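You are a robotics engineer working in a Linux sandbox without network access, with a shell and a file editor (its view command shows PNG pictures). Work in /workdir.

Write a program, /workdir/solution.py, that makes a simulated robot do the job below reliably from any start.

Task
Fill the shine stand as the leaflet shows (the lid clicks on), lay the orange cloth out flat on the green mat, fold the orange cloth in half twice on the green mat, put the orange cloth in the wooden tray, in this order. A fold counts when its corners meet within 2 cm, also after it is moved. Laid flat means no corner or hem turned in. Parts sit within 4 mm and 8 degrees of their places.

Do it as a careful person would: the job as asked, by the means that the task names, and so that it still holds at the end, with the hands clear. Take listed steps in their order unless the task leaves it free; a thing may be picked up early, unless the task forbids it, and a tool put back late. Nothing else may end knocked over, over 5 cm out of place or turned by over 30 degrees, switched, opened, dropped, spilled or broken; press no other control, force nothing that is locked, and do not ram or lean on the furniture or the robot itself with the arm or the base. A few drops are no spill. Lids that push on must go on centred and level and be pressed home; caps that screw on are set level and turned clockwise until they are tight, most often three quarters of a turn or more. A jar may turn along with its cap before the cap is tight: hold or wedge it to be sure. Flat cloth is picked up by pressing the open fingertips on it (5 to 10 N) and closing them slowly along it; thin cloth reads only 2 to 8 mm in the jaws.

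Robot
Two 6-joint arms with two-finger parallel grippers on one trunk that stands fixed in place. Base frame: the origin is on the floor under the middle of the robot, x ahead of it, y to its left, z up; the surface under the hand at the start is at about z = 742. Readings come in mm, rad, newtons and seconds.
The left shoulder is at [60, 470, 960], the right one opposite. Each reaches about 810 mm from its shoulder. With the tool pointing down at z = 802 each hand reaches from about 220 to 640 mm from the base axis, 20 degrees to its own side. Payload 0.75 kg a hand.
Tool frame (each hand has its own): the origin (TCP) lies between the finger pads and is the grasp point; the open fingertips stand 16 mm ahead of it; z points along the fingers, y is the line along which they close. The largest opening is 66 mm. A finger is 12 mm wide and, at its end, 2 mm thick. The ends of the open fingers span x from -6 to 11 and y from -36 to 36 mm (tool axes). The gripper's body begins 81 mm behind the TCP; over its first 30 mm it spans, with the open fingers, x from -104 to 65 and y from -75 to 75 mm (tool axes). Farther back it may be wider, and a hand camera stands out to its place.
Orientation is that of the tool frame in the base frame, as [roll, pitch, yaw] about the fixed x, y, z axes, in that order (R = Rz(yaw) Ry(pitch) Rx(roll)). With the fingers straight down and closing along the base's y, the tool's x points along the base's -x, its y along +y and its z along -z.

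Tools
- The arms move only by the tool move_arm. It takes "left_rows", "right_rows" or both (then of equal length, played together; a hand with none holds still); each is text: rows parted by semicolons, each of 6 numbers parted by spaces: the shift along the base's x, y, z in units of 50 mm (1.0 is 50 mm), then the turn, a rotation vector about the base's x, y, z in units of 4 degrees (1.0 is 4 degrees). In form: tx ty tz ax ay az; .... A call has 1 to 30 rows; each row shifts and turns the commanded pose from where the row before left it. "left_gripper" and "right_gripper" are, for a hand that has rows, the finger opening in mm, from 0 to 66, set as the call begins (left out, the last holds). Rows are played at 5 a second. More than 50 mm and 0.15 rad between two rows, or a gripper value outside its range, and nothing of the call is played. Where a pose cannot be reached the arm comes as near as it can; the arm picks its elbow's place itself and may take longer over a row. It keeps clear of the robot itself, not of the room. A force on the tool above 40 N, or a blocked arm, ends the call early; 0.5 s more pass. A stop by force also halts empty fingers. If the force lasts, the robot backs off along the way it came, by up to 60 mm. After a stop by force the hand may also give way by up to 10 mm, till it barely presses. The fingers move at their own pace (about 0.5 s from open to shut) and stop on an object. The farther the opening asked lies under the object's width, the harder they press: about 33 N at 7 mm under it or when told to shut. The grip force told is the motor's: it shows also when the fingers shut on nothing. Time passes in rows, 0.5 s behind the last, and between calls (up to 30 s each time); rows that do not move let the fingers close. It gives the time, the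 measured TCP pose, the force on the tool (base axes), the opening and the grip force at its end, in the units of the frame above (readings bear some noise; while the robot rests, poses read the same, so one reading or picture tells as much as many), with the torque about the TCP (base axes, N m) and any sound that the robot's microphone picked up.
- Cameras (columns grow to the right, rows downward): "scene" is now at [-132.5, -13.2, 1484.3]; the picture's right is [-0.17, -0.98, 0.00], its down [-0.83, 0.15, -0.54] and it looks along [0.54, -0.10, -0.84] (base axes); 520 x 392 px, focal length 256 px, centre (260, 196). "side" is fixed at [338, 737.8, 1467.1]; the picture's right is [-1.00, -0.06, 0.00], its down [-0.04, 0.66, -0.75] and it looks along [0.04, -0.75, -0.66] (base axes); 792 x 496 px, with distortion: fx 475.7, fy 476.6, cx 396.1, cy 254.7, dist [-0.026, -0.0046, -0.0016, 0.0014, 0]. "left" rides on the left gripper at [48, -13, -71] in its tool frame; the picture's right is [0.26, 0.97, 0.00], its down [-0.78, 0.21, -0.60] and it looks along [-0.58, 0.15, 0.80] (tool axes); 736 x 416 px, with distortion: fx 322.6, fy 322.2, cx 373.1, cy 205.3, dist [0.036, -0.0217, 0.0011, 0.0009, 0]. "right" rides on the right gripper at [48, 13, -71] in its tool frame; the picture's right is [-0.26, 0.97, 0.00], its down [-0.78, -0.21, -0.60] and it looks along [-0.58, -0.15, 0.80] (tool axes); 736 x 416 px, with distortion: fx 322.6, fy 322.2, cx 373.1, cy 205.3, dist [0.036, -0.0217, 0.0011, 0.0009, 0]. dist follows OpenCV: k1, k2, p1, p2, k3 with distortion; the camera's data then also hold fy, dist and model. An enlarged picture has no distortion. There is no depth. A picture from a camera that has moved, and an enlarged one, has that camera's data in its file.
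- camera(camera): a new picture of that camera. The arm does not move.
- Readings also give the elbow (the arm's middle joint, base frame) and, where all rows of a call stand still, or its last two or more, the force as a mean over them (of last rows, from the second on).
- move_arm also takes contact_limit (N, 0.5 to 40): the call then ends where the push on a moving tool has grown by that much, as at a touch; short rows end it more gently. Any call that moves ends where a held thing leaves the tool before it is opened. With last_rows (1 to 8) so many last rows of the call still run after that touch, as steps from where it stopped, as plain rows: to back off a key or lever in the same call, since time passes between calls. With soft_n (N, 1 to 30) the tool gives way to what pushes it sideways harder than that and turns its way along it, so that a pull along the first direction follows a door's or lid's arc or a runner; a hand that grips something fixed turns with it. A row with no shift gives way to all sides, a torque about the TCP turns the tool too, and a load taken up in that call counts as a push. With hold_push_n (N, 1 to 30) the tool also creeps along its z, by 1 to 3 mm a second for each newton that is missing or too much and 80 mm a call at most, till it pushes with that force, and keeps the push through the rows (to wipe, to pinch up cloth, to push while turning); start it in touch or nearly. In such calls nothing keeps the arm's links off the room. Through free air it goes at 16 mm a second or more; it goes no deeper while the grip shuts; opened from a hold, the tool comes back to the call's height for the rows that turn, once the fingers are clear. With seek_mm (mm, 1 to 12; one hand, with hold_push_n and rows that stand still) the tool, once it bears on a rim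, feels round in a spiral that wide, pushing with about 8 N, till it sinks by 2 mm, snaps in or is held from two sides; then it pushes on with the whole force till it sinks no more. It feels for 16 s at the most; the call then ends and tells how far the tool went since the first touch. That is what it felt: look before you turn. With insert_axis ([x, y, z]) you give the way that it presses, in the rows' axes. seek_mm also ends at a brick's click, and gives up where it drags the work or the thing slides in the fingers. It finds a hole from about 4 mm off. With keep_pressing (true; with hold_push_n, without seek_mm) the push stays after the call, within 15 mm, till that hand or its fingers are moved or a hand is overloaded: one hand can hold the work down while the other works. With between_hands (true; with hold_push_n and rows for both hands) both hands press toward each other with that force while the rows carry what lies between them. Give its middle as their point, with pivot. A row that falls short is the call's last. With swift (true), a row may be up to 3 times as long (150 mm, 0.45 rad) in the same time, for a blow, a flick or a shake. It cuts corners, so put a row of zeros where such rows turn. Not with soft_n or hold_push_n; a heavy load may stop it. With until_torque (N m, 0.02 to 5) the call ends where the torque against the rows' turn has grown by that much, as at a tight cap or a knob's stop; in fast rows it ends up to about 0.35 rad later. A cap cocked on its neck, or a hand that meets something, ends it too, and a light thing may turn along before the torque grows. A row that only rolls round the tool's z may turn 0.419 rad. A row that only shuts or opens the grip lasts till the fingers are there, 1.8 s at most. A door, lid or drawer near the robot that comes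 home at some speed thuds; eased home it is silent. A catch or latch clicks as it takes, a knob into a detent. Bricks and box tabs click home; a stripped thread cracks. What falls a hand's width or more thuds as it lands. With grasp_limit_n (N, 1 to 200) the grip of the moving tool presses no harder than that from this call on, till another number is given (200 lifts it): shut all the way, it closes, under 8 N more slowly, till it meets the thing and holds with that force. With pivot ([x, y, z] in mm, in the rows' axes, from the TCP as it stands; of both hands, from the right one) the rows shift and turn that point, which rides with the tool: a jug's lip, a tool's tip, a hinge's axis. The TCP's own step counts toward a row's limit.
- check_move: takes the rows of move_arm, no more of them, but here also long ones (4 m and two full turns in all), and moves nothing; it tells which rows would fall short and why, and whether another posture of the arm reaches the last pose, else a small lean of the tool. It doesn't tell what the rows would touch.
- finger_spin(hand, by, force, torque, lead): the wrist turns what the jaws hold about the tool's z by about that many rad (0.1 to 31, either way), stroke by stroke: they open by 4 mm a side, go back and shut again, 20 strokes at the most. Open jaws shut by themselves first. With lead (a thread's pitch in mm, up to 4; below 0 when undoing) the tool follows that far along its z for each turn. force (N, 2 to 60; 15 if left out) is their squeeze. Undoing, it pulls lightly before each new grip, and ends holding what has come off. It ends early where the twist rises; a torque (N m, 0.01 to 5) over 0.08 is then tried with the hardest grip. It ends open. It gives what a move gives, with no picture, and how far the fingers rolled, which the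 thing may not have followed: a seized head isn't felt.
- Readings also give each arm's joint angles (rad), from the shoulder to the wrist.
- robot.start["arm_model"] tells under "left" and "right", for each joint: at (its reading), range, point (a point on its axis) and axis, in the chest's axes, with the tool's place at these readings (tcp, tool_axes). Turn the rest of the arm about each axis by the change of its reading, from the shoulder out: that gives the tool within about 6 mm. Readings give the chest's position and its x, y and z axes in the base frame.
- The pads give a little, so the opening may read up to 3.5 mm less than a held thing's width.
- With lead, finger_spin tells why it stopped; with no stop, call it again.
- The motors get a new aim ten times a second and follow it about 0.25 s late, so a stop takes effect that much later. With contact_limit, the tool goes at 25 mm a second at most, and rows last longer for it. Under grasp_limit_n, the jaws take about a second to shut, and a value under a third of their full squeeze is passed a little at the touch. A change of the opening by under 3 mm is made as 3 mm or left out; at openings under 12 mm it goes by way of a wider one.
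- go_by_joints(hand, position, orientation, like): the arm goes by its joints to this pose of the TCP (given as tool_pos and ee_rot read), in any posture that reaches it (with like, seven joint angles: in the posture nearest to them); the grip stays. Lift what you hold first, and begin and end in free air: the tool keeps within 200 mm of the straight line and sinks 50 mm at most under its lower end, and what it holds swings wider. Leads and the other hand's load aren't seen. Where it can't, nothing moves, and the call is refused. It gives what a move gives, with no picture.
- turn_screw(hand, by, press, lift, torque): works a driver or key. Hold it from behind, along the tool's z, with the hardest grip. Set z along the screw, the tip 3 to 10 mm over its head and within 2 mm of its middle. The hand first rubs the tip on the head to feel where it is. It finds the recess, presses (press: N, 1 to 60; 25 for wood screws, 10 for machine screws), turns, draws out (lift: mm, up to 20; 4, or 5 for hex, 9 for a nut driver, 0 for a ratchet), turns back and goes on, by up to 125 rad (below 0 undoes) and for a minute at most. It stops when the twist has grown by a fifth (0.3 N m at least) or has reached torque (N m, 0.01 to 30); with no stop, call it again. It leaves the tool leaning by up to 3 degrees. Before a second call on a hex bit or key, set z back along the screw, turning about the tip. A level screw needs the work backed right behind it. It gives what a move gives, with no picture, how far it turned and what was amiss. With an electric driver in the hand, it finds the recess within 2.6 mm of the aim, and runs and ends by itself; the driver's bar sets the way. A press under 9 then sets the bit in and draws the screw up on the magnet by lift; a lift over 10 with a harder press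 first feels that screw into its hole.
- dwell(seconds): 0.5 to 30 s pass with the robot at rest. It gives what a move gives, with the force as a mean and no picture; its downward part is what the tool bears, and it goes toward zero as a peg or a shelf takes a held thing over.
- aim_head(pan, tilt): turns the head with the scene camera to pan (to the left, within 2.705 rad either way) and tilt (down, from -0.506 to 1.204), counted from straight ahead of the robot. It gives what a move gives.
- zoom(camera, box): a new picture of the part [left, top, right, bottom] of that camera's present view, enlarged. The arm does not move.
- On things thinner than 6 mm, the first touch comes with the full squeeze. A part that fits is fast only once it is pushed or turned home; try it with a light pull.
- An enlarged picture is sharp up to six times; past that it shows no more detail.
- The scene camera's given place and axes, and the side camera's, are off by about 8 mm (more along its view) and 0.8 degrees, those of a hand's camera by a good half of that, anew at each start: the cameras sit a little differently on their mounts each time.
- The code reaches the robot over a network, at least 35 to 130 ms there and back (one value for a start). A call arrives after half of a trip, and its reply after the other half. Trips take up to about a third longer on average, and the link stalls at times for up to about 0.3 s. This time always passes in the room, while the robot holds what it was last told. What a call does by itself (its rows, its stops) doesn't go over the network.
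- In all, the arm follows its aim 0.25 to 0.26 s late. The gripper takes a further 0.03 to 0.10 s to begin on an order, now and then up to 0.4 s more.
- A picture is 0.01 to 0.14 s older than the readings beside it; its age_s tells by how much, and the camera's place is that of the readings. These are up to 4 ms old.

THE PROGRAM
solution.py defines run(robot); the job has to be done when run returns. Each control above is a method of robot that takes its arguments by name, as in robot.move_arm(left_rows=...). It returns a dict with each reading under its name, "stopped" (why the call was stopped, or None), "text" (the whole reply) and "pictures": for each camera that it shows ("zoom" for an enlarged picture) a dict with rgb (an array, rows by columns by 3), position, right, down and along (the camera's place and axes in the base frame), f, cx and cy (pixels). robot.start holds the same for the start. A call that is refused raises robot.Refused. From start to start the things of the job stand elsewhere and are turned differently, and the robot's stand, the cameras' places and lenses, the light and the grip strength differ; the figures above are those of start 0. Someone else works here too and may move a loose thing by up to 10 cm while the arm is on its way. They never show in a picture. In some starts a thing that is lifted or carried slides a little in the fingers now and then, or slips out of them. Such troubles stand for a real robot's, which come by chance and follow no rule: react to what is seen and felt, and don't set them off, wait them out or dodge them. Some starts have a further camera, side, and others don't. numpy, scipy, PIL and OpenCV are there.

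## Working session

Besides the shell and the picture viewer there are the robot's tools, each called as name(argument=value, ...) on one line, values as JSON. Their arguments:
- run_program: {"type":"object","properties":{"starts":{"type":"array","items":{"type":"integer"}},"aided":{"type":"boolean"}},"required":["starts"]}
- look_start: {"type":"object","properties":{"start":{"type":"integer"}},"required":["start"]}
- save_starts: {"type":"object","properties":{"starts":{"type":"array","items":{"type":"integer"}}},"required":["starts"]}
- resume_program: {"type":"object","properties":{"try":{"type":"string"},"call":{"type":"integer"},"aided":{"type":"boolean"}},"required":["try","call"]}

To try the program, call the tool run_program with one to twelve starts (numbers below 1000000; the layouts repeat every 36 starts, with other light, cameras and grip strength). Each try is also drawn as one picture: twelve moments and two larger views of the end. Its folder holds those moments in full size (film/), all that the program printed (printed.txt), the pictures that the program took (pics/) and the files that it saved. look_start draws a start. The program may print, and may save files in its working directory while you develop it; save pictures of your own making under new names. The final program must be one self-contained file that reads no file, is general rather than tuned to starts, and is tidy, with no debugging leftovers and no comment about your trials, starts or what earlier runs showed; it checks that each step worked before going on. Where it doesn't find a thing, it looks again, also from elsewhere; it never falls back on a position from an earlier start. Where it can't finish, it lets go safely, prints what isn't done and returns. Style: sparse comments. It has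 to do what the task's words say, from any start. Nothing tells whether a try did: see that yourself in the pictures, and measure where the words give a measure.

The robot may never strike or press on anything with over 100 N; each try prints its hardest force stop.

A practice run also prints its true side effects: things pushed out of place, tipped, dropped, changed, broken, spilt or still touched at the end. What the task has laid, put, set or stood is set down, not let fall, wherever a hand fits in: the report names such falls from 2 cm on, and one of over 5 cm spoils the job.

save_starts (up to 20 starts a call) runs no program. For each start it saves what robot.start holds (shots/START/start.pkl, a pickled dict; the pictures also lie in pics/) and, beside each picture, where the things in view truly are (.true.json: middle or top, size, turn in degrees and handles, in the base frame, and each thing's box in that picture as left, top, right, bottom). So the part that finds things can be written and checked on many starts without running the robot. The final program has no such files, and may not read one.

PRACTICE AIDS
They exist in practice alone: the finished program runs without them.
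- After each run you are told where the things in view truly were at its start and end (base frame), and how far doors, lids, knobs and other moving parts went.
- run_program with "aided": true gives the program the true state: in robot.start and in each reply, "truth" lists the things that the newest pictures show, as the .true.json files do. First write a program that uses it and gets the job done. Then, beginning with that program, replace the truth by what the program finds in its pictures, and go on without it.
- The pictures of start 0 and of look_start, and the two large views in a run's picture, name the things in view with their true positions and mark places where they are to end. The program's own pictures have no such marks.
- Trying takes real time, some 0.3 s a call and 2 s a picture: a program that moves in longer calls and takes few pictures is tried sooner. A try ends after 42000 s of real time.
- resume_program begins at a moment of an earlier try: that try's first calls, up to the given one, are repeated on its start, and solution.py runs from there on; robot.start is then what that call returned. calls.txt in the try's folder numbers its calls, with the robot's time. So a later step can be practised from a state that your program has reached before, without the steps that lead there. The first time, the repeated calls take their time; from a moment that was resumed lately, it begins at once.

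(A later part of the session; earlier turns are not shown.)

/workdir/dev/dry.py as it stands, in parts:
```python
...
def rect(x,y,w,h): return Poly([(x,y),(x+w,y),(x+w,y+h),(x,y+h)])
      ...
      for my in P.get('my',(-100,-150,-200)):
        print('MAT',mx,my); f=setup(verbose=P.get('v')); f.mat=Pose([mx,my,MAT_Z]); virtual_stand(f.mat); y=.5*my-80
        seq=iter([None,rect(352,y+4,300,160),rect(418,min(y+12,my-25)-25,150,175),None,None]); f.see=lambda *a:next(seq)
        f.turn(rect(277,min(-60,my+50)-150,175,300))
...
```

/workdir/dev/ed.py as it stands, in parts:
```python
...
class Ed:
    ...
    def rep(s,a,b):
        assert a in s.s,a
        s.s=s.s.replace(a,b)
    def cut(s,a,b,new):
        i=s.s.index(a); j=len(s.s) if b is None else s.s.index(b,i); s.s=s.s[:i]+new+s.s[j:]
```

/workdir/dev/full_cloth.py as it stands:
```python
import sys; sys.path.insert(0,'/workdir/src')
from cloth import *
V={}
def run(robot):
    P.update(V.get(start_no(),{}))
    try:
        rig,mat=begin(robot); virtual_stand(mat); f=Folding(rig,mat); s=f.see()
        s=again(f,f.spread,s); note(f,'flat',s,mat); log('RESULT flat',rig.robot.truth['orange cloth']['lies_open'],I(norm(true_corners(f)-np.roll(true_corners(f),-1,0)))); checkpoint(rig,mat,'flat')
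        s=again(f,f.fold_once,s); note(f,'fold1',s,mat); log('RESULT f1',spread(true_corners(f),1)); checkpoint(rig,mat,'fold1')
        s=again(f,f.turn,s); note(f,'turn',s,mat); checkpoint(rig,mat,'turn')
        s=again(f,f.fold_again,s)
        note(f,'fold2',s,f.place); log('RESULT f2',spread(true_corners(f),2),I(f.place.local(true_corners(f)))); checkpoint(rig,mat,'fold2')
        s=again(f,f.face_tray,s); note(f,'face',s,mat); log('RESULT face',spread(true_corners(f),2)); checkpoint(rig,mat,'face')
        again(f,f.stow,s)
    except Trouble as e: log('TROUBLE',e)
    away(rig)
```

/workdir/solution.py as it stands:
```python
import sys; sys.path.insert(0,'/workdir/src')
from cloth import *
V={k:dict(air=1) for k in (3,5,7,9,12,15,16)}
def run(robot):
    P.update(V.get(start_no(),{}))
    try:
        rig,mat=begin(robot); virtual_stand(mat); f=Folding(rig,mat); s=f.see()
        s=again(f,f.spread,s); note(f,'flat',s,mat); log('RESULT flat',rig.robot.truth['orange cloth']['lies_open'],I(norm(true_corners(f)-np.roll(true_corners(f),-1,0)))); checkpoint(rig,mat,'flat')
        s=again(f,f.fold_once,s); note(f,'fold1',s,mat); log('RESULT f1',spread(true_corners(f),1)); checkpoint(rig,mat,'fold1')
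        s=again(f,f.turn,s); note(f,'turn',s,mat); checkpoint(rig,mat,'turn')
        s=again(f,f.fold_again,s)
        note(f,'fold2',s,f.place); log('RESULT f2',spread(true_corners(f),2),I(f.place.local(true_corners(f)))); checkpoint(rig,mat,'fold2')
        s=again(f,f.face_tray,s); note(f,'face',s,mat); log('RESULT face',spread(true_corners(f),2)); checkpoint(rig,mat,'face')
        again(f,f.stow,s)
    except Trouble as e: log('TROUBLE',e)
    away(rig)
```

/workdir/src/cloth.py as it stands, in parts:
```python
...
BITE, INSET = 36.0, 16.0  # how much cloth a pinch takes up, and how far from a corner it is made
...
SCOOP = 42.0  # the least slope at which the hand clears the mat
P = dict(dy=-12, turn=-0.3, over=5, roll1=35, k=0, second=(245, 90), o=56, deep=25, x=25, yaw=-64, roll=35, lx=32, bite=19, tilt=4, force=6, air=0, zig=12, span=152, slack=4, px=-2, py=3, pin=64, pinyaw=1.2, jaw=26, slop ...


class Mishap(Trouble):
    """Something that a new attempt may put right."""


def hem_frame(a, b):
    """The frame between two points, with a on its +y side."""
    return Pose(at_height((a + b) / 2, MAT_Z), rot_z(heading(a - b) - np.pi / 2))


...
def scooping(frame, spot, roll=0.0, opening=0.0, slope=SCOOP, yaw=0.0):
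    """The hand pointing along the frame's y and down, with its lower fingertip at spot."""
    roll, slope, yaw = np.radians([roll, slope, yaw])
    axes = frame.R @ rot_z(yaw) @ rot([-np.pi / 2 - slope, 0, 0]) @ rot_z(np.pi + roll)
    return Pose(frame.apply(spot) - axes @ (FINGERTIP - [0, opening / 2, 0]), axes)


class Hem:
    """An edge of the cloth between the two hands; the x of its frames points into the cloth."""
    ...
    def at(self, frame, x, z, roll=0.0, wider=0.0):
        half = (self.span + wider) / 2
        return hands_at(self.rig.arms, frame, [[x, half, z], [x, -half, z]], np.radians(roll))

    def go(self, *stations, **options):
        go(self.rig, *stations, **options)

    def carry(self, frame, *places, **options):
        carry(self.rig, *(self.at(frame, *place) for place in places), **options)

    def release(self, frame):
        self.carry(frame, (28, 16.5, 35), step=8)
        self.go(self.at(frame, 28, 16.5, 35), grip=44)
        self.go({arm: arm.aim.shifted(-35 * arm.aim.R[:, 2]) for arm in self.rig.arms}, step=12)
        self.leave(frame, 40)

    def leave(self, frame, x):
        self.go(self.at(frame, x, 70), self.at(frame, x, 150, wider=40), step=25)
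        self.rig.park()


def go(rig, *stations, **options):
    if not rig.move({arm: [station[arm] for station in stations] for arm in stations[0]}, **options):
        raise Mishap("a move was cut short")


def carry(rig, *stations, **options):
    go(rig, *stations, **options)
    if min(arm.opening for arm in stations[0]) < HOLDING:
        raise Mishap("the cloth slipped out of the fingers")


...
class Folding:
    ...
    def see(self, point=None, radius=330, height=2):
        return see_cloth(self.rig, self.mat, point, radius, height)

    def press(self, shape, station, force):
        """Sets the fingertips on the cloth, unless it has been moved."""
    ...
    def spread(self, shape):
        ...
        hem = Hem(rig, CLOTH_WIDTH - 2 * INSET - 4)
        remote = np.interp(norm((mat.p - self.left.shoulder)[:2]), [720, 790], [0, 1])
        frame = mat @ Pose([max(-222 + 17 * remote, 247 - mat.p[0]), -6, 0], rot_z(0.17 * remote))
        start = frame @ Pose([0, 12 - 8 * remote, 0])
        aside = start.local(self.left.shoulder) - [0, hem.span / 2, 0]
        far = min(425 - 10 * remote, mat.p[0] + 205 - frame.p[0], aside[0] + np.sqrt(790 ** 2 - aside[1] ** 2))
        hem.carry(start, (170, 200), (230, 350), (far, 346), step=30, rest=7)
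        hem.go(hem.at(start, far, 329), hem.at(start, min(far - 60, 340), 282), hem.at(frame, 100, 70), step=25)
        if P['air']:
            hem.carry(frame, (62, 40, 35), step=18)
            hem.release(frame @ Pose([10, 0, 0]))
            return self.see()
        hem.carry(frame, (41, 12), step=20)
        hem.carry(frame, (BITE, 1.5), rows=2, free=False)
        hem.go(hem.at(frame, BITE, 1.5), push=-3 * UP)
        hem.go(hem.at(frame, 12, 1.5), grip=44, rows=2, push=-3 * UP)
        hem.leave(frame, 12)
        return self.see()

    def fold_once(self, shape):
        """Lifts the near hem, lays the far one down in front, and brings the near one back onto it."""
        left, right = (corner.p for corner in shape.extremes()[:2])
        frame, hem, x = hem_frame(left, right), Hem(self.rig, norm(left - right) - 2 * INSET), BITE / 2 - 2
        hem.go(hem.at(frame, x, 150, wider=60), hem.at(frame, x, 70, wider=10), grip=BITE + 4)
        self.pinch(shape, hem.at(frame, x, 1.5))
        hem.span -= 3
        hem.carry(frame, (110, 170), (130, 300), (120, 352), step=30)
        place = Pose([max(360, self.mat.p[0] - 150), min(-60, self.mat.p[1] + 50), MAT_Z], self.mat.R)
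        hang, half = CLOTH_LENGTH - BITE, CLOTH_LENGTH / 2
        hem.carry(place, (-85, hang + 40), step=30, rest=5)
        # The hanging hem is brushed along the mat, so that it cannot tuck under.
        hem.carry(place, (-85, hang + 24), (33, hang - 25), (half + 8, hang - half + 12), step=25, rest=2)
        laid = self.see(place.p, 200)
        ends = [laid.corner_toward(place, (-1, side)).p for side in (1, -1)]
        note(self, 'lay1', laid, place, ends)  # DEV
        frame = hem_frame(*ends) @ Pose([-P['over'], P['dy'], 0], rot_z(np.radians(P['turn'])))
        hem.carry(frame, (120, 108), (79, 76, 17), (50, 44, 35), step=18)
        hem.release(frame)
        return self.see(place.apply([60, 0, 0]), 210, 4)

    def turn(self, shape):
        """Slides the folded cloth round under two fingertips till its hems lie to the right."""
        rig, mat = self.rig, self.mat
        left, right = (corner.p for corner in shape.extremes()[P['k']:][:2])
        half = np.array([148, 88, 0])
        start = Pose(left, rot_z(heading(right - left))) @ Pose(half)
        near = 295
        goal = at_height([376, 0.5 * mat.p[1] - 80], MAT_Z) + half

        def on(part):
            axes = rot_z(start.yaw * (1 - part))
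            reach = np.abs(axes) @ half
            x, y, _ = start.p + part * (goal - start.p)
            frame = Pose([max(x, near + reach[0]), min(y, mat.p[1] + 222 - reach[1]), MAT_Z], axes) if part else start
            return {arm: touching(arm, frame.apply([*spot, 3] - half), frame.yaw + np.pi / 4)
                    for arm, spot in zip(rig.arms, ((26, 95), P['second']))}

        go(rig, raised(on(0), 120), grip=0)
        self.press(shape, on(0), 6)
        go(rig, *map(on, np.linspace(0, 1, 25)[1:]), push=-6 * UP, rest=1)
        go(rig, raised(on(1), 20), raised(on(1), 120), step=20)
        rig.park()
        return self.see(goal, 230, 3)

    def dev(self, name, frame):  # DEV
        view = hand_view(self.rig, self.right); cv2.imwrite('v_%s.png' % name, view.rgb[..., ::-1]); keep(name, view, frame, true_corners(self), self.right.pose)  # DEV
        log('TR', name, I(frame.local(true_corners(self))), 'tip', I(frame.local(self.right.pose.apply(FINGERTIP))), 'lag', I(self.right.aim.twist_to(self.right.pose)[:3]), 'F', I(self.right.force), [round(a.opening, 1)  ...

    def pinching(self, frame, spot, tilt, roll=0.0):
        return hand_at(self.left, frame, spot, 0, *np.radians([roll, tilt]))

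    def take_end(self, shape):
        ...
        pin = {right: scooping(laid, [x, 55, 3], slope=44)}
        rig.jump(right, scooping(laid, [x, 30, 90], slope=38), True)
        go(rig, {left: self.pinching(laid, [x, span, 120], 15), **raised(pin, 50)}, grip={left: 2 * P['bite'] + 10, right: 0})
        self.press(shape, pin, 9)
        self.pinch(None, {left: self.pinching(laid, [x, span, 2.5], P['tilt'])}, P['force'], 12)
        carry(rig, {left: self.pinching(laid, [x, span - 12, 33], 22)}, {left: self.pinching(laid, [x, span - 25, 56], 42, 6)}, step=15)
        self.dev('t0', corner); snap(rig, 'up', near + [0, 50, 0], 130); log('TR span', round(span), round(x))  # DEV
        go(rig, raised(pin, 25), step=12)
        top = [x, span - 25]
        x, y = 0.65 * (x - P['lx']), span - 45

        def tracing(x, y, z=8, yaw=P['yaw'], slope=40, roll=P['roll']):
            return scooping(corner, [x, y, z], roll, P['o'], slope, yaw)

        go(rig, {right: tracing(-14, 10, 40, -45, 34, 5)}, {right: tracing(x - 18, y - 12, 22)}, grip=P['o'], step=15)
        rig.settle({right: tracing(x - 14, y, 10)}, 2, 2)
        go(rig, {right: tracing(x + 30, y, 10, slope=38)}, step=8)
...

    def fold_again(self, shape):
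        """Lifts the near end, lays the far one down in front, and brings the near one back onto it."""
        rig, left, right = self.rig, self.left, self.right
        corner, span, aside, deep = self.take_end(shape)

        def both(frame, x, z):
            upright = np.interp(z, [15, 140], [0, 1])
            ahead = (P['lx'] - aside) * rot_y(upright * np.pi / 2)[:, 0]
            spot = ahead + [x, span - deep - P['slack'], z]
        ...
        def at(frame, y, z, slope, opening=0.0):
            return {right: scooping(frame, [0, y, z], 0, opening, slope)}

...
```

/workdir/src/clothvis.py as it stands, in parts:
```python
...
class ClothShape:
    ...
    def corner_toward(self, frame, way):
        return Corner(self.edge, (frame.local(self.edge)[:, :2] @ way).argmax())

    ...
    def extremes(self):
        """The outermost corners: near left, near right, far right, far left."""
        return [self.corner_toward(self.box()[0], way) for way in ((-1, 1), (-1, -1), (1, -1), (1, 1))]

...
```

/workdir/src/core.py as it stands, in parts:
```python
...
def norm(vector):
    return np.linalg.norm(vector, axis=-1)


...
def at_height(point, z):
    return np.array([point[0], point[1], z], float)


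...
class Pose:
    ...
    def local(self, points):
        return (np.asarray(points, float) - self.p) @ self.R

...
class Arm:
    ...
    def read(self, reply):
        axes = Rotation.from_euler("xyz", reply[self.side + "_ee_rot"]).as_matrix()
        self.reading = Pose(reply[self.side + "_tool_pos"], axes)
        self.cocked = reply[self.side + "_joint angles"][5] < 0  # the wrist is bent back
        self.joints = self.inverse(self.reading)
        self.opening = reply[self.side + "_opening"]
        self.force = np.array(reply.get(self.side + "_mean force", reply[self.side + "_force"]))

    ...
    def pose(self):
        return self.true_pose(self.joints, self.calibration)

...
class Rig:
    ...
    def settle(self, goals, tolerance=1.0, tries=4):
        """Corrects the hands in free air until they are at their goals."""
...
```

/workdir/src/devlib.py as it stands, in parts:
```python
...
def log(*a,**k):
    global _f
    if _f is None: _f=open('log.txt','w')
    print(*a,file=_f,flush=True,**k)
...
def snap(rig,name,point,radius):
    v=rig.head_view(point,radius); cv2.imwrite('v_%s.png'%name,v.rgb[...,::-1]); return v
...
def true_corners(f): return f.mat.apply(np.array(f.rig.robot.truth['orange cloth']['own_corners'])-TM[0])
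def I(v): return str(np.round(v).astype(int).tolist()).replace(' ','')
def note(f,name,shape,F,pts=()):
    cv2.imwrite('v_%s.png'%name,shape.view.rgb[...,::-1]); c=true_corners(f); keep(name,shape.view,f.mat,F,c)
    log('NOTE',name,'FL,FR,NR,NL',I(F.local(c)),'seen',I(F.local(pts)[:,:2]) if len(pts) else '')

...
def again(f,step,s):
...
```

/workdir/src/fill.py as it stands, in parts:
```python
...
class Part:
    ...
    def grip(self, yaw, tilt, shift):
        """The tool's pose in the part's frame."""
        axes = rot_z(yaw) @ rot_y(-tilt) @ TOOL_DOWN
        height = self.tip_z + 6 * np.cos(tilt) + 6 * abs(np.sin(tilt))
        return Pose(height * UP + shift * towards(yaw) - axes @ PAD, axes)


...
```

```bash
cd /workdir && cp src/cloth.py dev/cloth_070.py && PYTHONPATH=dev python3 - <<'E'
from ed import Ed
with Ed('src/cloth.py') as e:
    e.cut("P = dict(dy=-12","\n\n\nclass Mishap","P = dict(dy=-12, turn=1.3, over=5, o=56, deep=25, x=27, yaw=-64, roll=35, lx=32, bite=19, extra=8, entry=33, slack=3, px=-6, py=4, pin=64, pinyaw=1.2, jaw=26, slope=38, under=19, z0=1.5, zig=12)")
    e.cut("        if P['air']:","    def fold_once",'''        hem.carry(frame, (62, 40, 35), step=18)
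        hem.release(frame @ Pose([10, 0, 0]))
        return self.see()

    def smooth(self, shape):
        """Stretches the creases out of the near corners by opening the fingers on them."""
        left, right = (corner.p for corner in shape.extremes()[:2])
        frame, hem = hem_frame(left, right), Hem(self.rig, norm(left - right) - 2 * INSET)
        hem.go(hem.at(frame, 21, 150, wider=60), hem.at(frame, 21, 70, wider=10), grip=31)
        self.press(shape, hem.at(frame, 21, 1.5), 6)
        hem.go(hem.at(frame, 17, 1.5), rows=2, push=-6 * UP, grip=43)
        hem.leave(frame, 17)
        return self.see()

''')
    e.rep("shape.extremes()[P['k']:][:2]","shape.extremes()[:2]"); e.rep("P['second']","(245, 90)")
    e.cut("        top = [x, span - 25]","    def fold_again",'''        for entry in P['entry'] + np.array([0, -8, 6]):
            held = self.trace(corner, x, span + P['extra'], span - entry)
            if held:
                return (corner, span + P['extra'], *held)
            go(rig, {right: scooping(corner, [P['x'], 18, 6], 0, 40, 40)}, {right: scooping(corner, [P['x'], -35, 12], 0, 40, 40)}, grip=40, step=10)
            carry(rig, {left: self.pinching(laid, [x, span - 20, 56], 42, 6)}, step=10)
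        raise Mishap("the corners could not be taken together")

    def trace(self, corner, lx, span, y):
        """Follows the lifted edge to its corners and grips them; returns how far they stand out of the grip."""
        rig, left, right = self.rig, self.left, self.right
        x = 0.7 * (lx - P['lx'])

        def tracing(x, y, z=8, yaw=P['yaw'], slope=40, roll=P['roll']):
            return scooping(corner, [x, y, z], roll, P['o'], slope, yaw)

        go(rig, {right: tracing(-14, 10, 40, -45, 34, 5)}, {right: tracing(x - 20, y - 16, 22)}, grip=P['o'], step=15)
        rig.settle({right: tracing(x - 16, y, 8)}, 2, 2)
        go(rig, {right: tracing(x + 30, y - 6, 8, slope=38)}, step=8)
        self.dev('t1', corner); snap(rig, 'in', corner.p + [0, 70, 0], 130)  # DEV
        last = (P['x'], P['deep'], 6)
        go(rig, {left: self.pinching(corner, [lx, span - 9, 44], 30, -5), right: tracing(38, 30, 7, -55, 36, 0)}, step=5)
        self.dev('t2', corner)  # DEV
        go(rig, {left: self.pinching(corner, [lx, span - 5, 34], 24, -12), right: tracing(*last, 0, 40, 0)}, rows=12)
        self.dev('t3', corner)  # DEV
        go(rig, {right: scooping(corner, last, 0, P['o'] / 2, 40)}, rows=2, grip=0, grasp_limit_n=200)
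        held = self.see(corner.p, 110, 21)
        ray = held.view.pose.p - at_height(held.corner_toward(corner, (-1, -1)).p, MAT_Z + 21)
        eye, ray = right.pose.local(held.view.pose.p), ray @ right.pose.R
        aside, _, deep = (eye - ray * eye[1] / ray[1] - FINGERTIP) * [1, 1, -1]
        true = (right.pose.local(true_corners(self))[[0, 3]] - FINGERTIP) * [1, 1, -1]  # DEV
        log('TR held', I([aside, deep]), I(true), round(right.opening, 1)); note(self, 'held', held, corner)  # DEV
        if right.opening > 2.05 and aside < 42 and deep > 10:
            return min(aside, 5 + 0.72 * aside), min(deep, 38)
        return None

''')
s=open('dev/full_cloth.py').read()
s=s.replace("s=again(f,f.spread,s); note(f,'flat',s,mat);","s=again(f,f.spread,s); note(f,'flat0',s,mat); log('RESULT flat',rig.robot.truth['orange cloth']['lies_open'],I(norm(true_corners(f)-np.roll(true_corners(f),-1,0))))\n        s=again(f,f.smooth,s); note(f,'flat',s,mat);")
open('dev/full_cloth.py','w').write(s); open('solution.py','w').write(s)
s=open('dev/dry.py').read()
s=s.replace("seq=iter([None,rect(352,y+4,300,160)","seq=iter([None,rect(376,y+4,300,160)")
open('dev/dry.py','w').write(s)
E
cat dev/ed.py; sed -n 10,14p src/cloth.py; cd tmp; python3 ../dev/dry.py
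```

```text
"tiny editor: with Ed(path) as e: e.rep(a,b); e.cut(a,b,new)"
class Ed:
    def __init__(s,p): s.p='/workdir/'+p; s.s=open(s.p).read()
    def __enter__(s): return s
    def __exit__(s,t,*a):
        if t is None: open(s.p,'w').write(s.s)
    def rep(s,a,b):
        assert a in s.s,a
        s.s=s.s.replace(a,b)
    def cut(s,a,b,new):
        i=s.s.index(a); j=len(s.s) if b is None else s.s.index(b,i); s.s=s.s[:i]+new+s.s[j:]
HOLDING = 0.8  # least jaw reading with cloth between the fingers
SCOOP = 42.0  # the least slope at which the hand clears the mat
P = dict(dy=-12, turn=1.3, over=5, o=56, deep=25, x=27, yaw=-64, roll=35, lx=32, bite=19, extra=8, entry=33, slack=3, px=-6, py=4, pin=64, pinyaw=1.2, jaw=26, slope=38, under=19, z0=1.5, zig=12)


MAT 445 -100Traceback (most recent call last):
  File "/workdir/tmp/../dev/dry.py", line 48, in <module>
    f.fold_again(rect(376,y,305,175))
    ~~~~~~~~~~~~^^^^^^^^^^^^^^^^^^^^^
  File "/workdir/src/cloth.py", line 247, in fold_again
    corner, span, aside, deep = self.take_end(shape)
                                ~~~~~~~~~~~~~^^^^^^^
  File "/workdir/src/cloth.py", line 204, in take_end
    self.pinch(None, {left: self.pinching(laid, [x, span, 2.5], P['tilt'])}, P['force'], 12)
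                                                                ~^^^^^^^^
KeyError: 'tilt'
```

```bash
cd /workdir && PYTHONPATH=dev python3 - <<'E'
from ed import Ed
with Ed('src/cloth.py') as e: e.rep("P['tilt'])}, P['force'], 12)","4)}, 6, 12)")
with Ed('dev/dry.py') as e:
    e.cut("        seq=iter(","        f.turn(","        f.see=lambda p=None,r=0,h=0:{110:rect(384,y+16,300,160),120:rect(418,min(y+12,my-25)-25,150,175)}.get(r)\n")
E
cd tmp; python3 ../dev/dry.py; grep -n "tracing(x + 30\|rig.settle({right: tracing" ../src/cloth.py | cut -c1-40
```

```text
MAT 445 -100
line  324  gap 8
MAT 445 -150
line  205  stand 12
line  207  stand 12
line  224  stand 12
line  225  stand 12
line  226  stand 12
line  229  stand 10
line  231  stand 15
line  324  gap 8
MAT 445 -200
line  94  stand 17
line  95  stand 17
line  99  stand 17
line  205  stand -5
line  207  stand -5
line  224  stand -5
line  225  stand -5
line  226  stand -5
line  229  stand -3
line  231  stand 12
line  265  stand 16
MAT 545 -100
MAT 545 -150
MAT 545 -200
225:        rig.settle({right: tracing(x
226:        go(rig, {right: tracing(x + 
```

```bash
cd /workdir && PYTHONPATH=dev python3 - <<'E'
from ed import Ed
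with Ed('src/cloth.py') as e: e.rep("[376, 0.5 * mat.p[1] - 80]","[376, min(0.5 * mat.p[1] - 80, mat.p[1] + 0.3 * mat.p[0] - 143)]")
with Ed('dev/dry.py') as e: e.rep("y=.5*my-80","y=min(.5*my-80,my+.3*mx-143)")
E
cd tmp; python3 ../dev/dry.py "mx=[445,495],my=[-200]"
```

```text
MAT 445 -200
line  205  stand 15
line  207  stand 15
line  224  stand 15
line  225  stand 15
line  226  stand 15
line  229  stand 14
line  231  stand 16
line  261  stand 19
line  265  stand 14
MAT 495 -200
```

run_program(starts=[1,3,4,5,6,8,9,12,15,16], aided=true)

```text
start 1: the program ran to its end; ended at 238 s after 149 calls; force stops 0; side effects: none; picture: runs/071_start1/film.png
truly, at the start (base frame, mm): small wax tin middle [241.0, 160.0, 754.0], turned 138.0 degrees; white lotion bottle middle [260.0, 334.0, 775.0], turned 57.0 degrees; red shine brush middle [347.0, 161.0, 756.0], turned 128.0 degrees; dauber middle [355.0, 330.0, 797.0], turned -90.0 degrees; blue tin lid middle [252.0, 263.0, 745.0], turned 96.0 degrees; orange cloth middle [457.0, -59.0, 753.0], its own corners [[545.0, 43.0, 744.0], [607.0, -102.0, 743.0], [417.0, -199.0, 743.0], [280.0, 29.0, 743.0]], 52% lying open; green mat top [445.0, -100.0, 742.0], turned -90.0 degrees; wooden tray top [415.0, -450.0, 745.0], turned -90.0 degrees; cork filler middle [410.0, 450.0, 762.0], turned 0.0 degrees; steel shank middle [305.0, 450.0, 762.0], turned 0.0 degrees; dark heel lift middle [410.0, 541.0, 763.0], turned -90.0 degrees; steel toe plate middle [516.0, 538.0, 761.0], turned -90.0 degrees; pale heel lift middle [305.0, 541.0, 763.0], turned -90.0 degrees; pale heel lift middle [410.0, 636.0, 763.0], turned -90.0 degrees; ribbed top piece middle [515.0, 636.0, 763.0], turned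 -90.0 degrees; dark heel lift middle [305.0, 636.0, 763.0], turned -90.0 degrees
truly, at the end (base frame, mm): small wax tin middle [241.0, 160.0, 754.0], turned 138.0 degrees; white lotion bottle middle [260.0, 334.0, 775.0], turned 57.0 degrees; red shine brush middle [347.0, 161.0, 756.0], turned 128.0 degrees; dauber middle [355.0, 330.0, 797.0], turned -90.0 degrees; blue tin lid middle [252.0, 263.0, 745.0], turned 96.0 degrees; orange cloth middle [413.0, -442.0, 749.0], its own corners [[329.0, -364.0, 748.0], [324.0, -369.0, 747.0], [321.0, -378.0, 746.0], [334.0, -377.0, 751.0]], 28% lying open; green mat top [445.0, -100.0, 742.0], turned -90.0 degrees; wooden tray top [415.0, -450.0, 745.0], turned -90.0 degrees; steel shank middle [305.0, 450.0, 762.0], turned 0.0 degrees; pale heel lift middle [305.0, 541.0, 763.0], turned -90.0 degrees; cork filler middle [410.0, 450.0, 762.0], turned 0.0 degrees; dark heel lift middle [410.0, 541.0, 763.0], turned -90.0 degrees; wooden tray middle [415.0, -450.0, 753.0], turned -90.0 degrees; dark heel lift middle [305.0, 636.0, 763.0], turned -90.0 degrees; pale heel lift middle [410.0, 636.0, 763.0], turned -90.0 degrees; steel toe plate middle [516.0, 538.0, 761.0], turned -90.0 degrees

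start 3: the program ran to its end; ended at 254 s after 152 calls; force stops 0; side effects: none; picture: runs/071_start3/film.png
truly, at the start (base frame, mm): small wax tin middle [305.0, 183.0, 754.0], turned 148.0 degrees; white lotion bottle middle [502.0, 366.0, 775.0], turned 154.0 degrees; red shine brush middle [406.0, 233.0, 755.0], turned -81.0 degrees; dauber middle [405.0, 330.0, 797.0], turned -90.0 degrees; blue tin lid middle [332.0, 305.0, 745.0], turned -2.0 degrees; orange cloth middle [461.0, -102.0, 753.0], its own corners [[550.0, -2.0, 744.0], [613.0, -147.0, 743.0], [410.0, -242.0, 743.0], [287.0, -8.0, 743.0]], 52% lying open; green mat top [495.0, -100.0, 742.0], turned -90.0 degrees; wooden tray top [465.0, -450.0, 745.0], turned -90.0 degrees; steel shank middle [355.0, 450.0, 762.0], turned 0.0 degrees; cork filler middle [460.0, 450.0, 762.0], turned 0.0 degrees; pale heel lift middle [355.0, 541.0, 763.0], turned -90.0 degrees; dark heel lift middle [460.0, 541.0, 763.0], turned -90.0 degrees
truly, at the end (base frame, mm): small wax tin middle [305.0, 183.0, 754.0], turned 148.0 degrees; white lotion bottle middle [502.0, 366.0, 775.0], turned 154.0 degrees; red shine brush middle [406.0, 233.0, 755.0], turned -81.0 degrees; dauber middle [405.0, 330.0, 797.0], turned -90.0 degrees; blue tin lid middle [332.0, 305.0, 745.0], turned -2.0 degrees; orange cloth middle [460.0, -439.0, 750.0], its own corners [[371.0, -357.0, 746.0], [385.0, -361.0, 746.0], [376.0, -374.0, 746.0], [377.0, -368.0, 749.0]], 26% lying open; green mat top [495.0, -100.0, 742.0], turned -90.0 degrees; wooden tray top [465.0, -450.0, 745.0], turned -90.0 degrees; steel shank middle [355.0, 450.0, 762.0], turned 0.0 degrees; pale heel lift middle [355.0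, 541.0, 763.0], turned -90.0 degrees; dark heel lift middle [355.0, 636.0, 763.0], turned -90.0 degrees; cork filler middle [460.0, 450.0, 762.0], turned 0.0 degrees; dark heel lift middle [460.0, 541.0, 763.0], turned -90.0 degrees; wooden tray middle [465.0, -450.0, 753.0], turned -90.0 degrees; pale heel lift middle [460.0, 636.0, 763.0], turned -90.0 degrees

start 4: the program ran to its end; ended at 261 s after 160 calls; force stops 0; side effects: none; picture: runs/071_start4/film.png
truly, at the start (base frame, mm): small wax tin middle [480.0, 358.0, 754.0], turned 55.0 degrees; white lotion bottle middle [297.0, 305.0, 775.0], turned -129.0 degrees; red shine brush middle [370.0, 193.0, 755.0], turned 87.0 degrees; dauber middle [405.0, 330.0, 797.0], turned -90.0 degrees; blue tin lid middle [298.0, 380.0, 745.0], turned 7.0 degrees; orange cloth middle [519.0, -73.0, 753.0], its own corners [[587.0, 42.0, 745.0], [676.0, -89.0, 743.0], [500.0, -219.0, 743.0], [331.0, -14.0, 743.0]], 52% lying open; green mat top [495.0, -100.0, 742.0], turned -90.0 degrees; wooden tray top [465.0, -450.0, 745.0], turned -90.0 degrees; cork filler middle [460.0, 450.0, 762.0], turned 0.0 degrees; steel shank middle [355.0, 450.0, 762.0], turned 0.0 degrees; dark heel lift middle [460.0, 541.0, 763.0], turned -90.0 degrees; pale heel lift middle [355.0, 541.0, 763.0], turned -90.0 degrees; steel toe plate middle [566.0, 538.0, 761.0], turned -90.0 degrees
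truly, at the end (base frame, mm): small wax tin middle [480.0, 358.0, 754.0], turned 55.0 degrees; white lotion bottle middle [297.0, 305.0, 775.0], turned -129.0 degrees; red shine brush middle [370.0, 193.0, 755.0], turned 87.0 degrees; dauber middle [405.0, 330.0, 797.0], turned -90.0 degrees; blue tin lid middle [298.0, 380.0, 745.0], turned 7.0 degrees; orange cloth middle [462.0, -437.0, 749.0], its own corners [[376.0, -355.0, 749.0], [377.0, -364.0, 748.0], [378.0, -369.0, 746.0], [383.0, -372.0, 751.0]], 26% lying open; green mat top [495.0, -100.0, 742.0], turned -90.0 degrees; wooden tray top [465.0, -450.0, 745.0], turned -90.0 degrees; steel shank middle [355.0, 450.0, 762.0], turned 0.0 degrees; pale heel lift middle [355.0, 541.0, 763.0], turned -90.0 degrees; dark heel lift middle [355.0, 636.0, 763.0], turned -90.0 degrees; cork filler middle [460.0, 450.0, 762.0], turned 0.0 degrees; dark heel lift middle [460.0, 541.0, 763.0], turned -90.0 degrees; wooden tray middle [465.0, -450.0, 753.0], turned -90.0 degrees; pale heel lift middle [460.0, 636.0, 763.0], turned -90.0 degrees; steel toe plate middle [566.0, 538.0, 761.0], turned -90.0 degrees

start 5: the program ran to its end; ended at 252 s after 158 calls; force stops 0; side effects: none; picture: runs/071_start5/film.png
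truly, at the start (base frame, mm): small wax tin middle [346.0, 110.0, 754.0], turned 154.0 degrees; white lotion bottle middle [350.0, 237.0, 775.0], turned -147.0 degrees; red shine brush middle [446.0, 107.0, 756.0], turned 115.0 degrees; dauber middle [455.0, 280.0, 797.0], turned -90.0 degrees; blue tin lid middle [590.0, 302.0, 745.0], turned -35.0 degrees; orange cloth middle [527.0, -128.0, 753.0], its own corners [[588.0, -11.0, 744.0], [685.0, -136.0, 743.0], [512.0, -275.0, 743.0], [336.0, -83.0, 743.0]], 51% lying open; green mat top [545.0, -150.0, 742.0], turned -90.0 degrees; wooden tray top [515.0, -500.0, 745.0], turned -90.0 degrees; steel shank middle [405.0, 400.0, 762.0], turned 0.0 degrees; cork filler middle [510.0, 400.0, 762.0], turned 0.0 degrees; pale heel lift middle [405.0, 491.0, 763.0], turned -90.0 degrees
truly, at the end (base frame, mm): small wax tin middle [346.0, 110.0, 754.0], turned 154.0 degrees; white lotion bottle middle [350.0, 237.0, 775.0], turned -147.0 degrees; red shine brush middle [446.0, 107.0, 756.0], turned 115.0 degrees; dauber middle [455.0, 280.0, 797.0], turned -90.0 degrees; blue tin lid middle [590.0, 302.0, 745.0], turned -35.0 degrees; orange cloth middle [511.0, -494.0, 750.0], its own corners [[420.0, -420.0, 747.0], [445.0, -419.0, 748.0], [428.0, -419.0, 747.0], [417.0, -433.0, 746.0]], 29% lying open; green mat top [545.0, -150.0, 742.0], turned -90.0 degrees; wooden tray top [515.0, -500.0, 745.0], turned -90.0 degrees; pale heel lift middle [405.0, 491.0, 763.0], turned -90.0 degrees; steel shank middle [405.0, 400.0, 762.0], turned 0.0 degrees; dark heel lift middle [405.0, 586.0, 763.0], turned -90.0 degrees; dark heel lift middle [510.0, 491.0, 763.0], turned -90.0 degrees; cork filler middle [510.0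, 400.0, 762.0], turned 0.0 degrees; pale heel lift middle [510.0, 586.0, 763.0], turned -90.0 degrees; wooden tray middle [515.0, -500.0, 753.0], turned -90.0 degrees; steel toe plate middle [616.0, 488.0, 761.0], turned -90.0 degrees

start 6: the program ran to its end; ended at 190 s after 120 calls; force stops 0; side effects: sh cloth is still touched; picture: runs/071_start6/film.png
truly, at the start (base frame, mm): small wax tin middle [318.0, 138.0, 756.0], turned -92.0 degrees; white lotion bottle middle [314.0, 367.0, 775.0], turned -25.0 degrees; red shine brush middle [323.0, 255.0, 755.0], turned 140.0 degrees; dauber middle [405.0, 330.0, 797.0], turned -90.0 degrees; blue tin lid middle [543.0, 363.0, 745.0], turned -177.0 degrees; orange cloth middle [486.0, -140.0, 753.0], its own corners [[595.0, -63.0, 744.0], [622.0, -219.0, 743.0], [403.0, -266.0, 743.0], [335.0, -11.0, 743.0]], 52% lying open; green mat top [495.0, -100.0, 742.0], turned -90.0 degrees; wooden tray top [465.0, -450.0, 745.0], turned -90.0 degrees; steel shank middle [355.0, 450.0, 762.0], turned 0.0 degrees; cork filler middle [460.0, 450.0, 762.0], turned 0.0 degrees
truly, at the end (base frame, mm): small wax tin middle [318.0, 138.0, 756.0], turned -92.0 degrees; white lotion bottle middle [314.0, 367.0, 775.0], turned -25.0 degrees; red shine brush middle [323.0, 255.0, 755.0], turned 140.0 degrees; dauber middle [405.0, 330.0, 797.0], turned -90.0 degrees; blue tin lid middle [543.0, 363.0, 745.0], turned -177.0 degrees; orange cloth middle [527.0, -39.0, 752.0], its own corners [[366.0, -115.0, 743.0], [661.0, -122.0, 743.0], [670.0, -120.0, 743.0], [406.0, -108.0, 745.0]], 45% lying open; green mat top [495.0, -100.0, 742.0], turned -90.0 degrees; wooden tray top [465.0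, -450.0, 745.0], turned -90.0 degrees; wooden tray middle [465.0, -450.0, 753.0], turned -90.0 degrees; leaflet middle [829.0, 100.0, 873.0], turned -90.0 degrees; cork filler middle [460.0, 450.0, 762.0], turned 0.0 degrees; steel shank middle [355.0, 450.0, 762.0], turned 0.0 degrees

start 8: the program ran to its end; ended at 252 s after 148 calls; force stops 0; side effects: none; picture: runs/071_start8/film.png
truly, at the start (base frame, mm): small wax tin middle [295.0, 96.0, 754.0], turned 152.0 degrees; white lotion bottle middle [288.0, 283.0, 775.0], turned -95.0 degrees; red shine brush middle [386.0, 135.0, 755.0], turned 112.0 degrees; dauber middle [405.0, 230.0, 797.0], turned -90.0 degrees; blue tin lid middle [295.0, 210.0, 745.0], turned -87.0 degrees; orange cloth middle [543.0, -167.0, 753.0], its own corners [[643.0, -81.0, 744.0], [688.0, -232.0, 743.0], [471.0, -297.0, 743.0], [381.0, -54.0, 743.0]], 52% lying open; green mat top [495.0, -200.0, 742.0], turned -90.0 degrees; wooden tray top [465.0, -550.0, 745.0], turned -90.0 degrees; steel shank middle [355.0, 350.0, 762.0], turned 0.0 degrees; cork filler middle [460.0, 350.0, 762.0], turned 0.0 degrees; pale heel lift middle [355.0, 441.0, 763.0], turned -90.0 degrees
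truly, at the end (base frame, mm): small wax tin middle [295.0, 96.0, 754.0], turned 152.0 degrees; white lotion bottle middle [288.0, 283.0, 775.0], turned -95.0 degrees; red shine brush middle [386.0, 135.0, 755.0], turned 112.0 degrees; dauber middle [405.0, 230.0, 797.0], turned -90.0 degrees; blue tin lid middle [295.0, 210.0, 745.0], turned -87.0 degrees; orange cloth middle [464.0, -542.0, 749.0], its own corners [[382.0, -463.0, 748.0], [378.0, -469.0, 746.0], [375.0, -475.0, 746.0], [389.0, -473.0, 750.0]], 27% lying open; green mat top [495.0, -200.0, 742.0], turned -90.0 degrees; wooden tray top [465.0, -550.0, 745.0], turned -90.0 degrees; pale heel lift middle [355.0, 441.0, 763.0], turned -90.0 degrees; dark heel lift middle [355.0, 536.0, 763.0], turned -90.0 degrees; steel shank middle [355.0, 350.0, 762.0], turned 0.0 degrees; dark heel lift middle [460.0, 441.0, 763.0], turned -90.0 degrees; pale heel lift middle [460.0, 536.0, 763.0], turned -90.0 degrees; cork filler middle [460.0, 350.0, 762.0], turned 0.0 degrees; wooden tray middle [465.0, -550.0, 753.0], turned -90.0 degrees; steel toe plate middle [566.0, 438.0, 761.0], turned -90.0 degrees

start 9: the program ran to its end; ended at 250 s after 155 calls; force stops 0; side effects: none; picture: runs/071_start9/film.png
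truly, at the start (base frame, mm): small wax tin middle [344.0, 170.0, 754.0], turned -172.0 degrees; white lotion bottle middle [506.0, 380.0, 775.0], turned -176.0 degrees; red shine brush middle [409.0, 196.0, 755.0], turned -93.0 degrees; dauber middle [405.0, 330.0, 797.0], turned -90.0 degrees; blue tin lid middle [342.0, 270.0, 745.0], turned 82.0 degrees; orange cloth middle [488.0, -37.0, 753.0], its own corners [[560.0, 77.0, 744.0], [645.0, -59.0, 743.0], [465.0, -181.0, 743.0], [301.0, 25.0, 743.0]], 52% lying open; green mat top [495.0, -100.0, 742.0], turned -90.0 degrees; wooden tray top [465.0, -450.0, 745.0], turned -90.0 degrees; steel shank middle [355.0, 450.0, 762.0], turned 0.0 degrees; wooden tray middle [465.0, -450.0, 753.0], turned -90.0 degrees; cork filler middle [460.0, 450.0, 762.0], turned 0.0 degrees
truly, at the end (base frame, mm): small wax tin middle [344.0, 170.0, 754.0], turned -172.0 degrees; white lotion bottle middle [506.0, 380.0, 775.0], turned -176.0 degrees; red shine brush middle [409.0, 196.0, 755.0], turned -93.0 degrees; dauber middle [405.0, 330.0, 797.0], turned -90.0 degrees; blue tin lid middle [342.0, 270.0, 745.0], turned 82.0 degrees; orange cloth middle [461.0, -444.0, 749.0], its own corners [[372.0, -371.0, 749.0], [377.0, -370.0, 748.0], [372.0, -376.0, 746.0], [380.0, -381.0, 751.0]], 27% lying open; green mat top [495.0, -100.0, 742.0], turned -90.0 degrees; wooden tray top [465.0, -450.0, 745.0], turned -90.0 degrees; steel shank middle [355.0, 450.0, 762.0], turned 0.0 degrees; pale heel lift middle [355.0, 541.0, 763.0], turned -90.0 degrees; cork filler middle [460.0, 450.0, 762.0], turned 0.0 degrees; dark heel lift middle [355.0, 636.0, 763.0], turned -90.0 degrees; dark heel lift middle [460.0, 541.0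, 763.0], turned -90.0 degrees; wooden tray middle [465.0, -450.0, 753.0], turned -90.0 degrees; pale heel lift middle [460.0, 636.0, 763.0], turned -90.0 degrees; steel toe plate middle [566.0, 538.0, 761.0], turned -90.0 degrees

start 12: the program ran to its end; ended at 201 s after 127 calls; force stops 0; side effects: sh cloth is still touched; picture: runs/071_start12/film.png
truly, at the start (base frame, mm): small wax tin middle [349.0, 92.0, 754.0], turned -71.0 degrees; white lotion bottle middle [372.0, 274.0, 775.0], turned 178.0 degrees; red shine brush middle [445.0, 120.0, 755.0], turned -109.0 degrees; dauber middle [455.0, 230.0, 797.0], turned -90.0 degrees; blue tin lid middle [451.0, 293.0, 745.0], turned 69.0 degrees; orange cloth middle [505.0, -187.0, 753.0], its own corners [[593.0, -87.0, 744.0], [657.0, -232.0, 743.0], [455.0, -328.0, 743.0], [330.0, -96.0, 743.0]], 52% lying open; green mat top [545.0, -200.0, 742.0], turned -90.0 degrees; wooden tray top [515.0, -550.0, 745.0], turned -90.0 degrees; wooden tray middle [515.0, -550.0, 753.0], turned -90.0 degrees; steel shank middle [405.0, 350.0, 762.0], turned 0.0 degrees
truly, at the end (base frame, mm): small wax tin middle [349.0, 92.0, 754.0], turned -71.0 degrees; white lotion bottle middle [372.0, 274.0, 775.0], turned 178.0 degrees; red shine brush middle [445.0, 120.0, 755.0], turned -109.0 degrees; dauber middle [455.0, 230.0, 797.0], turned -90.0 degrees; blue tin lid middle [451.0, 293.0, 745.0], turned 69.0 degrees; orange cloth middle [518.0, -85.0, 751.0], its own corners [[359.0, -165.0, 743.0], [652.0, -168.0, 743.0], [662.0, -171.0, 743.0], [365.0, -151.0, 745.0]], 46% lying open; green mat top [545.0, -200.0, 742.0], turned -90.0 degrees; wooden tray top [515.0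, -550.0, 745.0], turned -90.0 degrees; wooden tray middle [515.0, -550.0, 753.0], turned -90.0 degrees; steel shank middle [405.0, 350.0, 762.0], turned 0.0 degrees; cork filler middle [510.0, 350.0, 762.0], turned 0.0 degrees; leaflet middle [879.0, 0.0, 873.0], turned -90.0 degrees

start 15: the program ran to its end; ended at 251 s after 161 calls; force stops 0; side effects: none; picture: runs/071_start15/film.png
truly, at the start (base frame, mm): small wax tin middle [305.0, 127.0, 754.0], turned -74.0 degrees; white lotion bottle middle [270.0, 372.0, 775.0], turned -58.0 degrees; red shine brush middle [381.0, 187.0, 755.0], turned 92.0 degrees; dauber middle [405.0, 280.0, 797.0], turned -90.0 degrees; blue tin lid middle [257.0, 281.0, 745.0], turned 35.0 degrees; orange cloth middle [462.0, -176.0, 753.0], its own corners [[552.0, -78.0, 743.0], [613.0, -224.0, 743.0], [409.0, -318.0, 743.0], [289.0, -78.0, 743.0]], 53% lying open; green mat top [495.0, -150.0, 742.0], turned -90.0 degrees; wooden tray top [465.0, -500.0, 745.0], turned -90.0 degrees; steel shank middle [355.0, 400.0, 762.0], turned 0.0 degrees; cork filler middle [460.0, 400.0, 762.0], turned 0.0 degrees; pale heel lift middle [355.0, 491.0, 763.0], turned -90.0 degrees; dark heel lift middle [460.0, 491.0, 763.0], turned -90.0 degrees; steel toe plate middle [566.0, 488.0, 761.0], turned -90.0 degrees
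truly, at the end (base frame, mm): small wax tin middle [305.0, 127.0, 754.0], turned -74.0 degrees; white lotion bottle middle [270.0, 372.0, 775.0], turned -58.0 degrees; red shine brush middle [381.0, 187.0, 755.0], turned 92.0 degrees; dauber middle [405.0, 280.0, 797.0], turned -90.0 degrees; blue tin lid middle [257.0, 281.0, 745.0], turned 35.0 degrees; orange cloth middle [464.0, -490.0, 749.0], its own corners [[377.0, -411.0, 748.0], [387.0, -410.0, 748.0], [377.0, -422.0, 746.0], [392.0, -416.0, 751.0]], 27% lying open; green mat top [495.0, -150.0, 742.0], turned -90.0 degrees; wooden tray top [465.0, -500.0, 745.0], turned -90.0 degrees; pale heel lift middle [355.0, 491.0, 763.0], turned -90.0 degrees; steel shank middle [355.0, 400.0, 762.0], turned 0.0 degrees; dark heel lift middle [355.0, 586.0, 763.0], turned -90.0 degrees; dark heel lift middle [460.0, 491.0, 763.0], turned -90.0 degrees; wooden tray middle [465.0, -500.0, 753.0], turned -90.0 degrees; cork filler middle [460.0, 400.0, 762.0], turned 0.0 degrees; pale heel lift middle [460.0, 586.0, 763.0], turned -90.0 degrees; steel toe plate middle [566.0, 488.0, 761.0], turned -90.0 degrees

start 16: the program ran to its end; ended at 258 s after 159 calls; force stops 0; side effects: none; picture: runs/071_start16/film.png
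truly, at the start (base frame, mm): small wax tin middle [370.0, 123.0, 754.0], turned -35.0 degrees; white lotion bottle middle [333.0, 210.0, 775.0], turned 98.0 degrees; red shine brush middle [458.0, 164.0, 755.0], turned -83.0 degrees; dauber middle [455.0, 280.0, 797.0], turned -90.0 degrees; blue tin lid middle [340.0, 331.0, 745.0], turned -174.0 degrees; orange cloth middle [585.0, -178.0, 753.0], its own corners [[694.0, -101.0, 744.0], [722.0, -257.0, 743.0], [508.0, -303.0, 743.0], [433.0, -51.0, 743.0]], 52% lying open; green mat top [545.0, -150.0, 742.0], turned -90.0 degrees; wooden tray top [515.0, -500.0, 745.0], turned -90.0 degrees; steel shank middle [405.0, 400.0, 762.0], turned 0.0 degrees; cork filler middle [510.0, 400.0, 762.0], turned 0.0 degrees
truly, at the end (base frame, mm): small wax tin middle [370.0, 123.0, 754.0], turned -35.0 degrees; white lotion bottle middle [333.0, 210.0, 775.0], turned 98.0 degrees; red shine brush middle [458.0, 164.0, 755.0], turned -83.0 degrees; dauber middle [455.0, 280.0, 797.0], turned -90.0 degrees; blue tin lid middle [340.0, 331.0, 745.0], turned -174.0 degrees; orange cloth middle [515.0, -487.0, 749.0], its own corners [[426.0, -408.0, 747.0], [430.0, -414.0, 746.0], [426.0, -428.0, 746.0], [437.0, -415.0, 750.0]], 27% lying open; green mat top [545.0, -150.0, 742.0], turned -90.0 degrees; wooden tray top [515.0, -500.0, 745.0], turned -90.0 degrees; pale heel lift middle [405.0, 491.0, 763.0], turned -90.0 degrees; steel shank middle [405.0, 400.0, 762.0], turned 0.0 degrees; dark heel lift middle [405.0, 586.0, 763.0], turned -90.0 degrees; dark heel lift middle [510.0, 491.0, 763.0], turned -90.0 degrees; cork filler middle [510.0, 400.0, 762.0], turned 0.0 degrees; pale heel lift middle [510.0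, 586.0, 763.0], turned -90.0 degrees; wooden tray middle [515.0, -500.0, 753.0], turned -90.0 degrees; steel toe plate middle [616.0, 488.0, 761.0], turned -90.0 degrees
```

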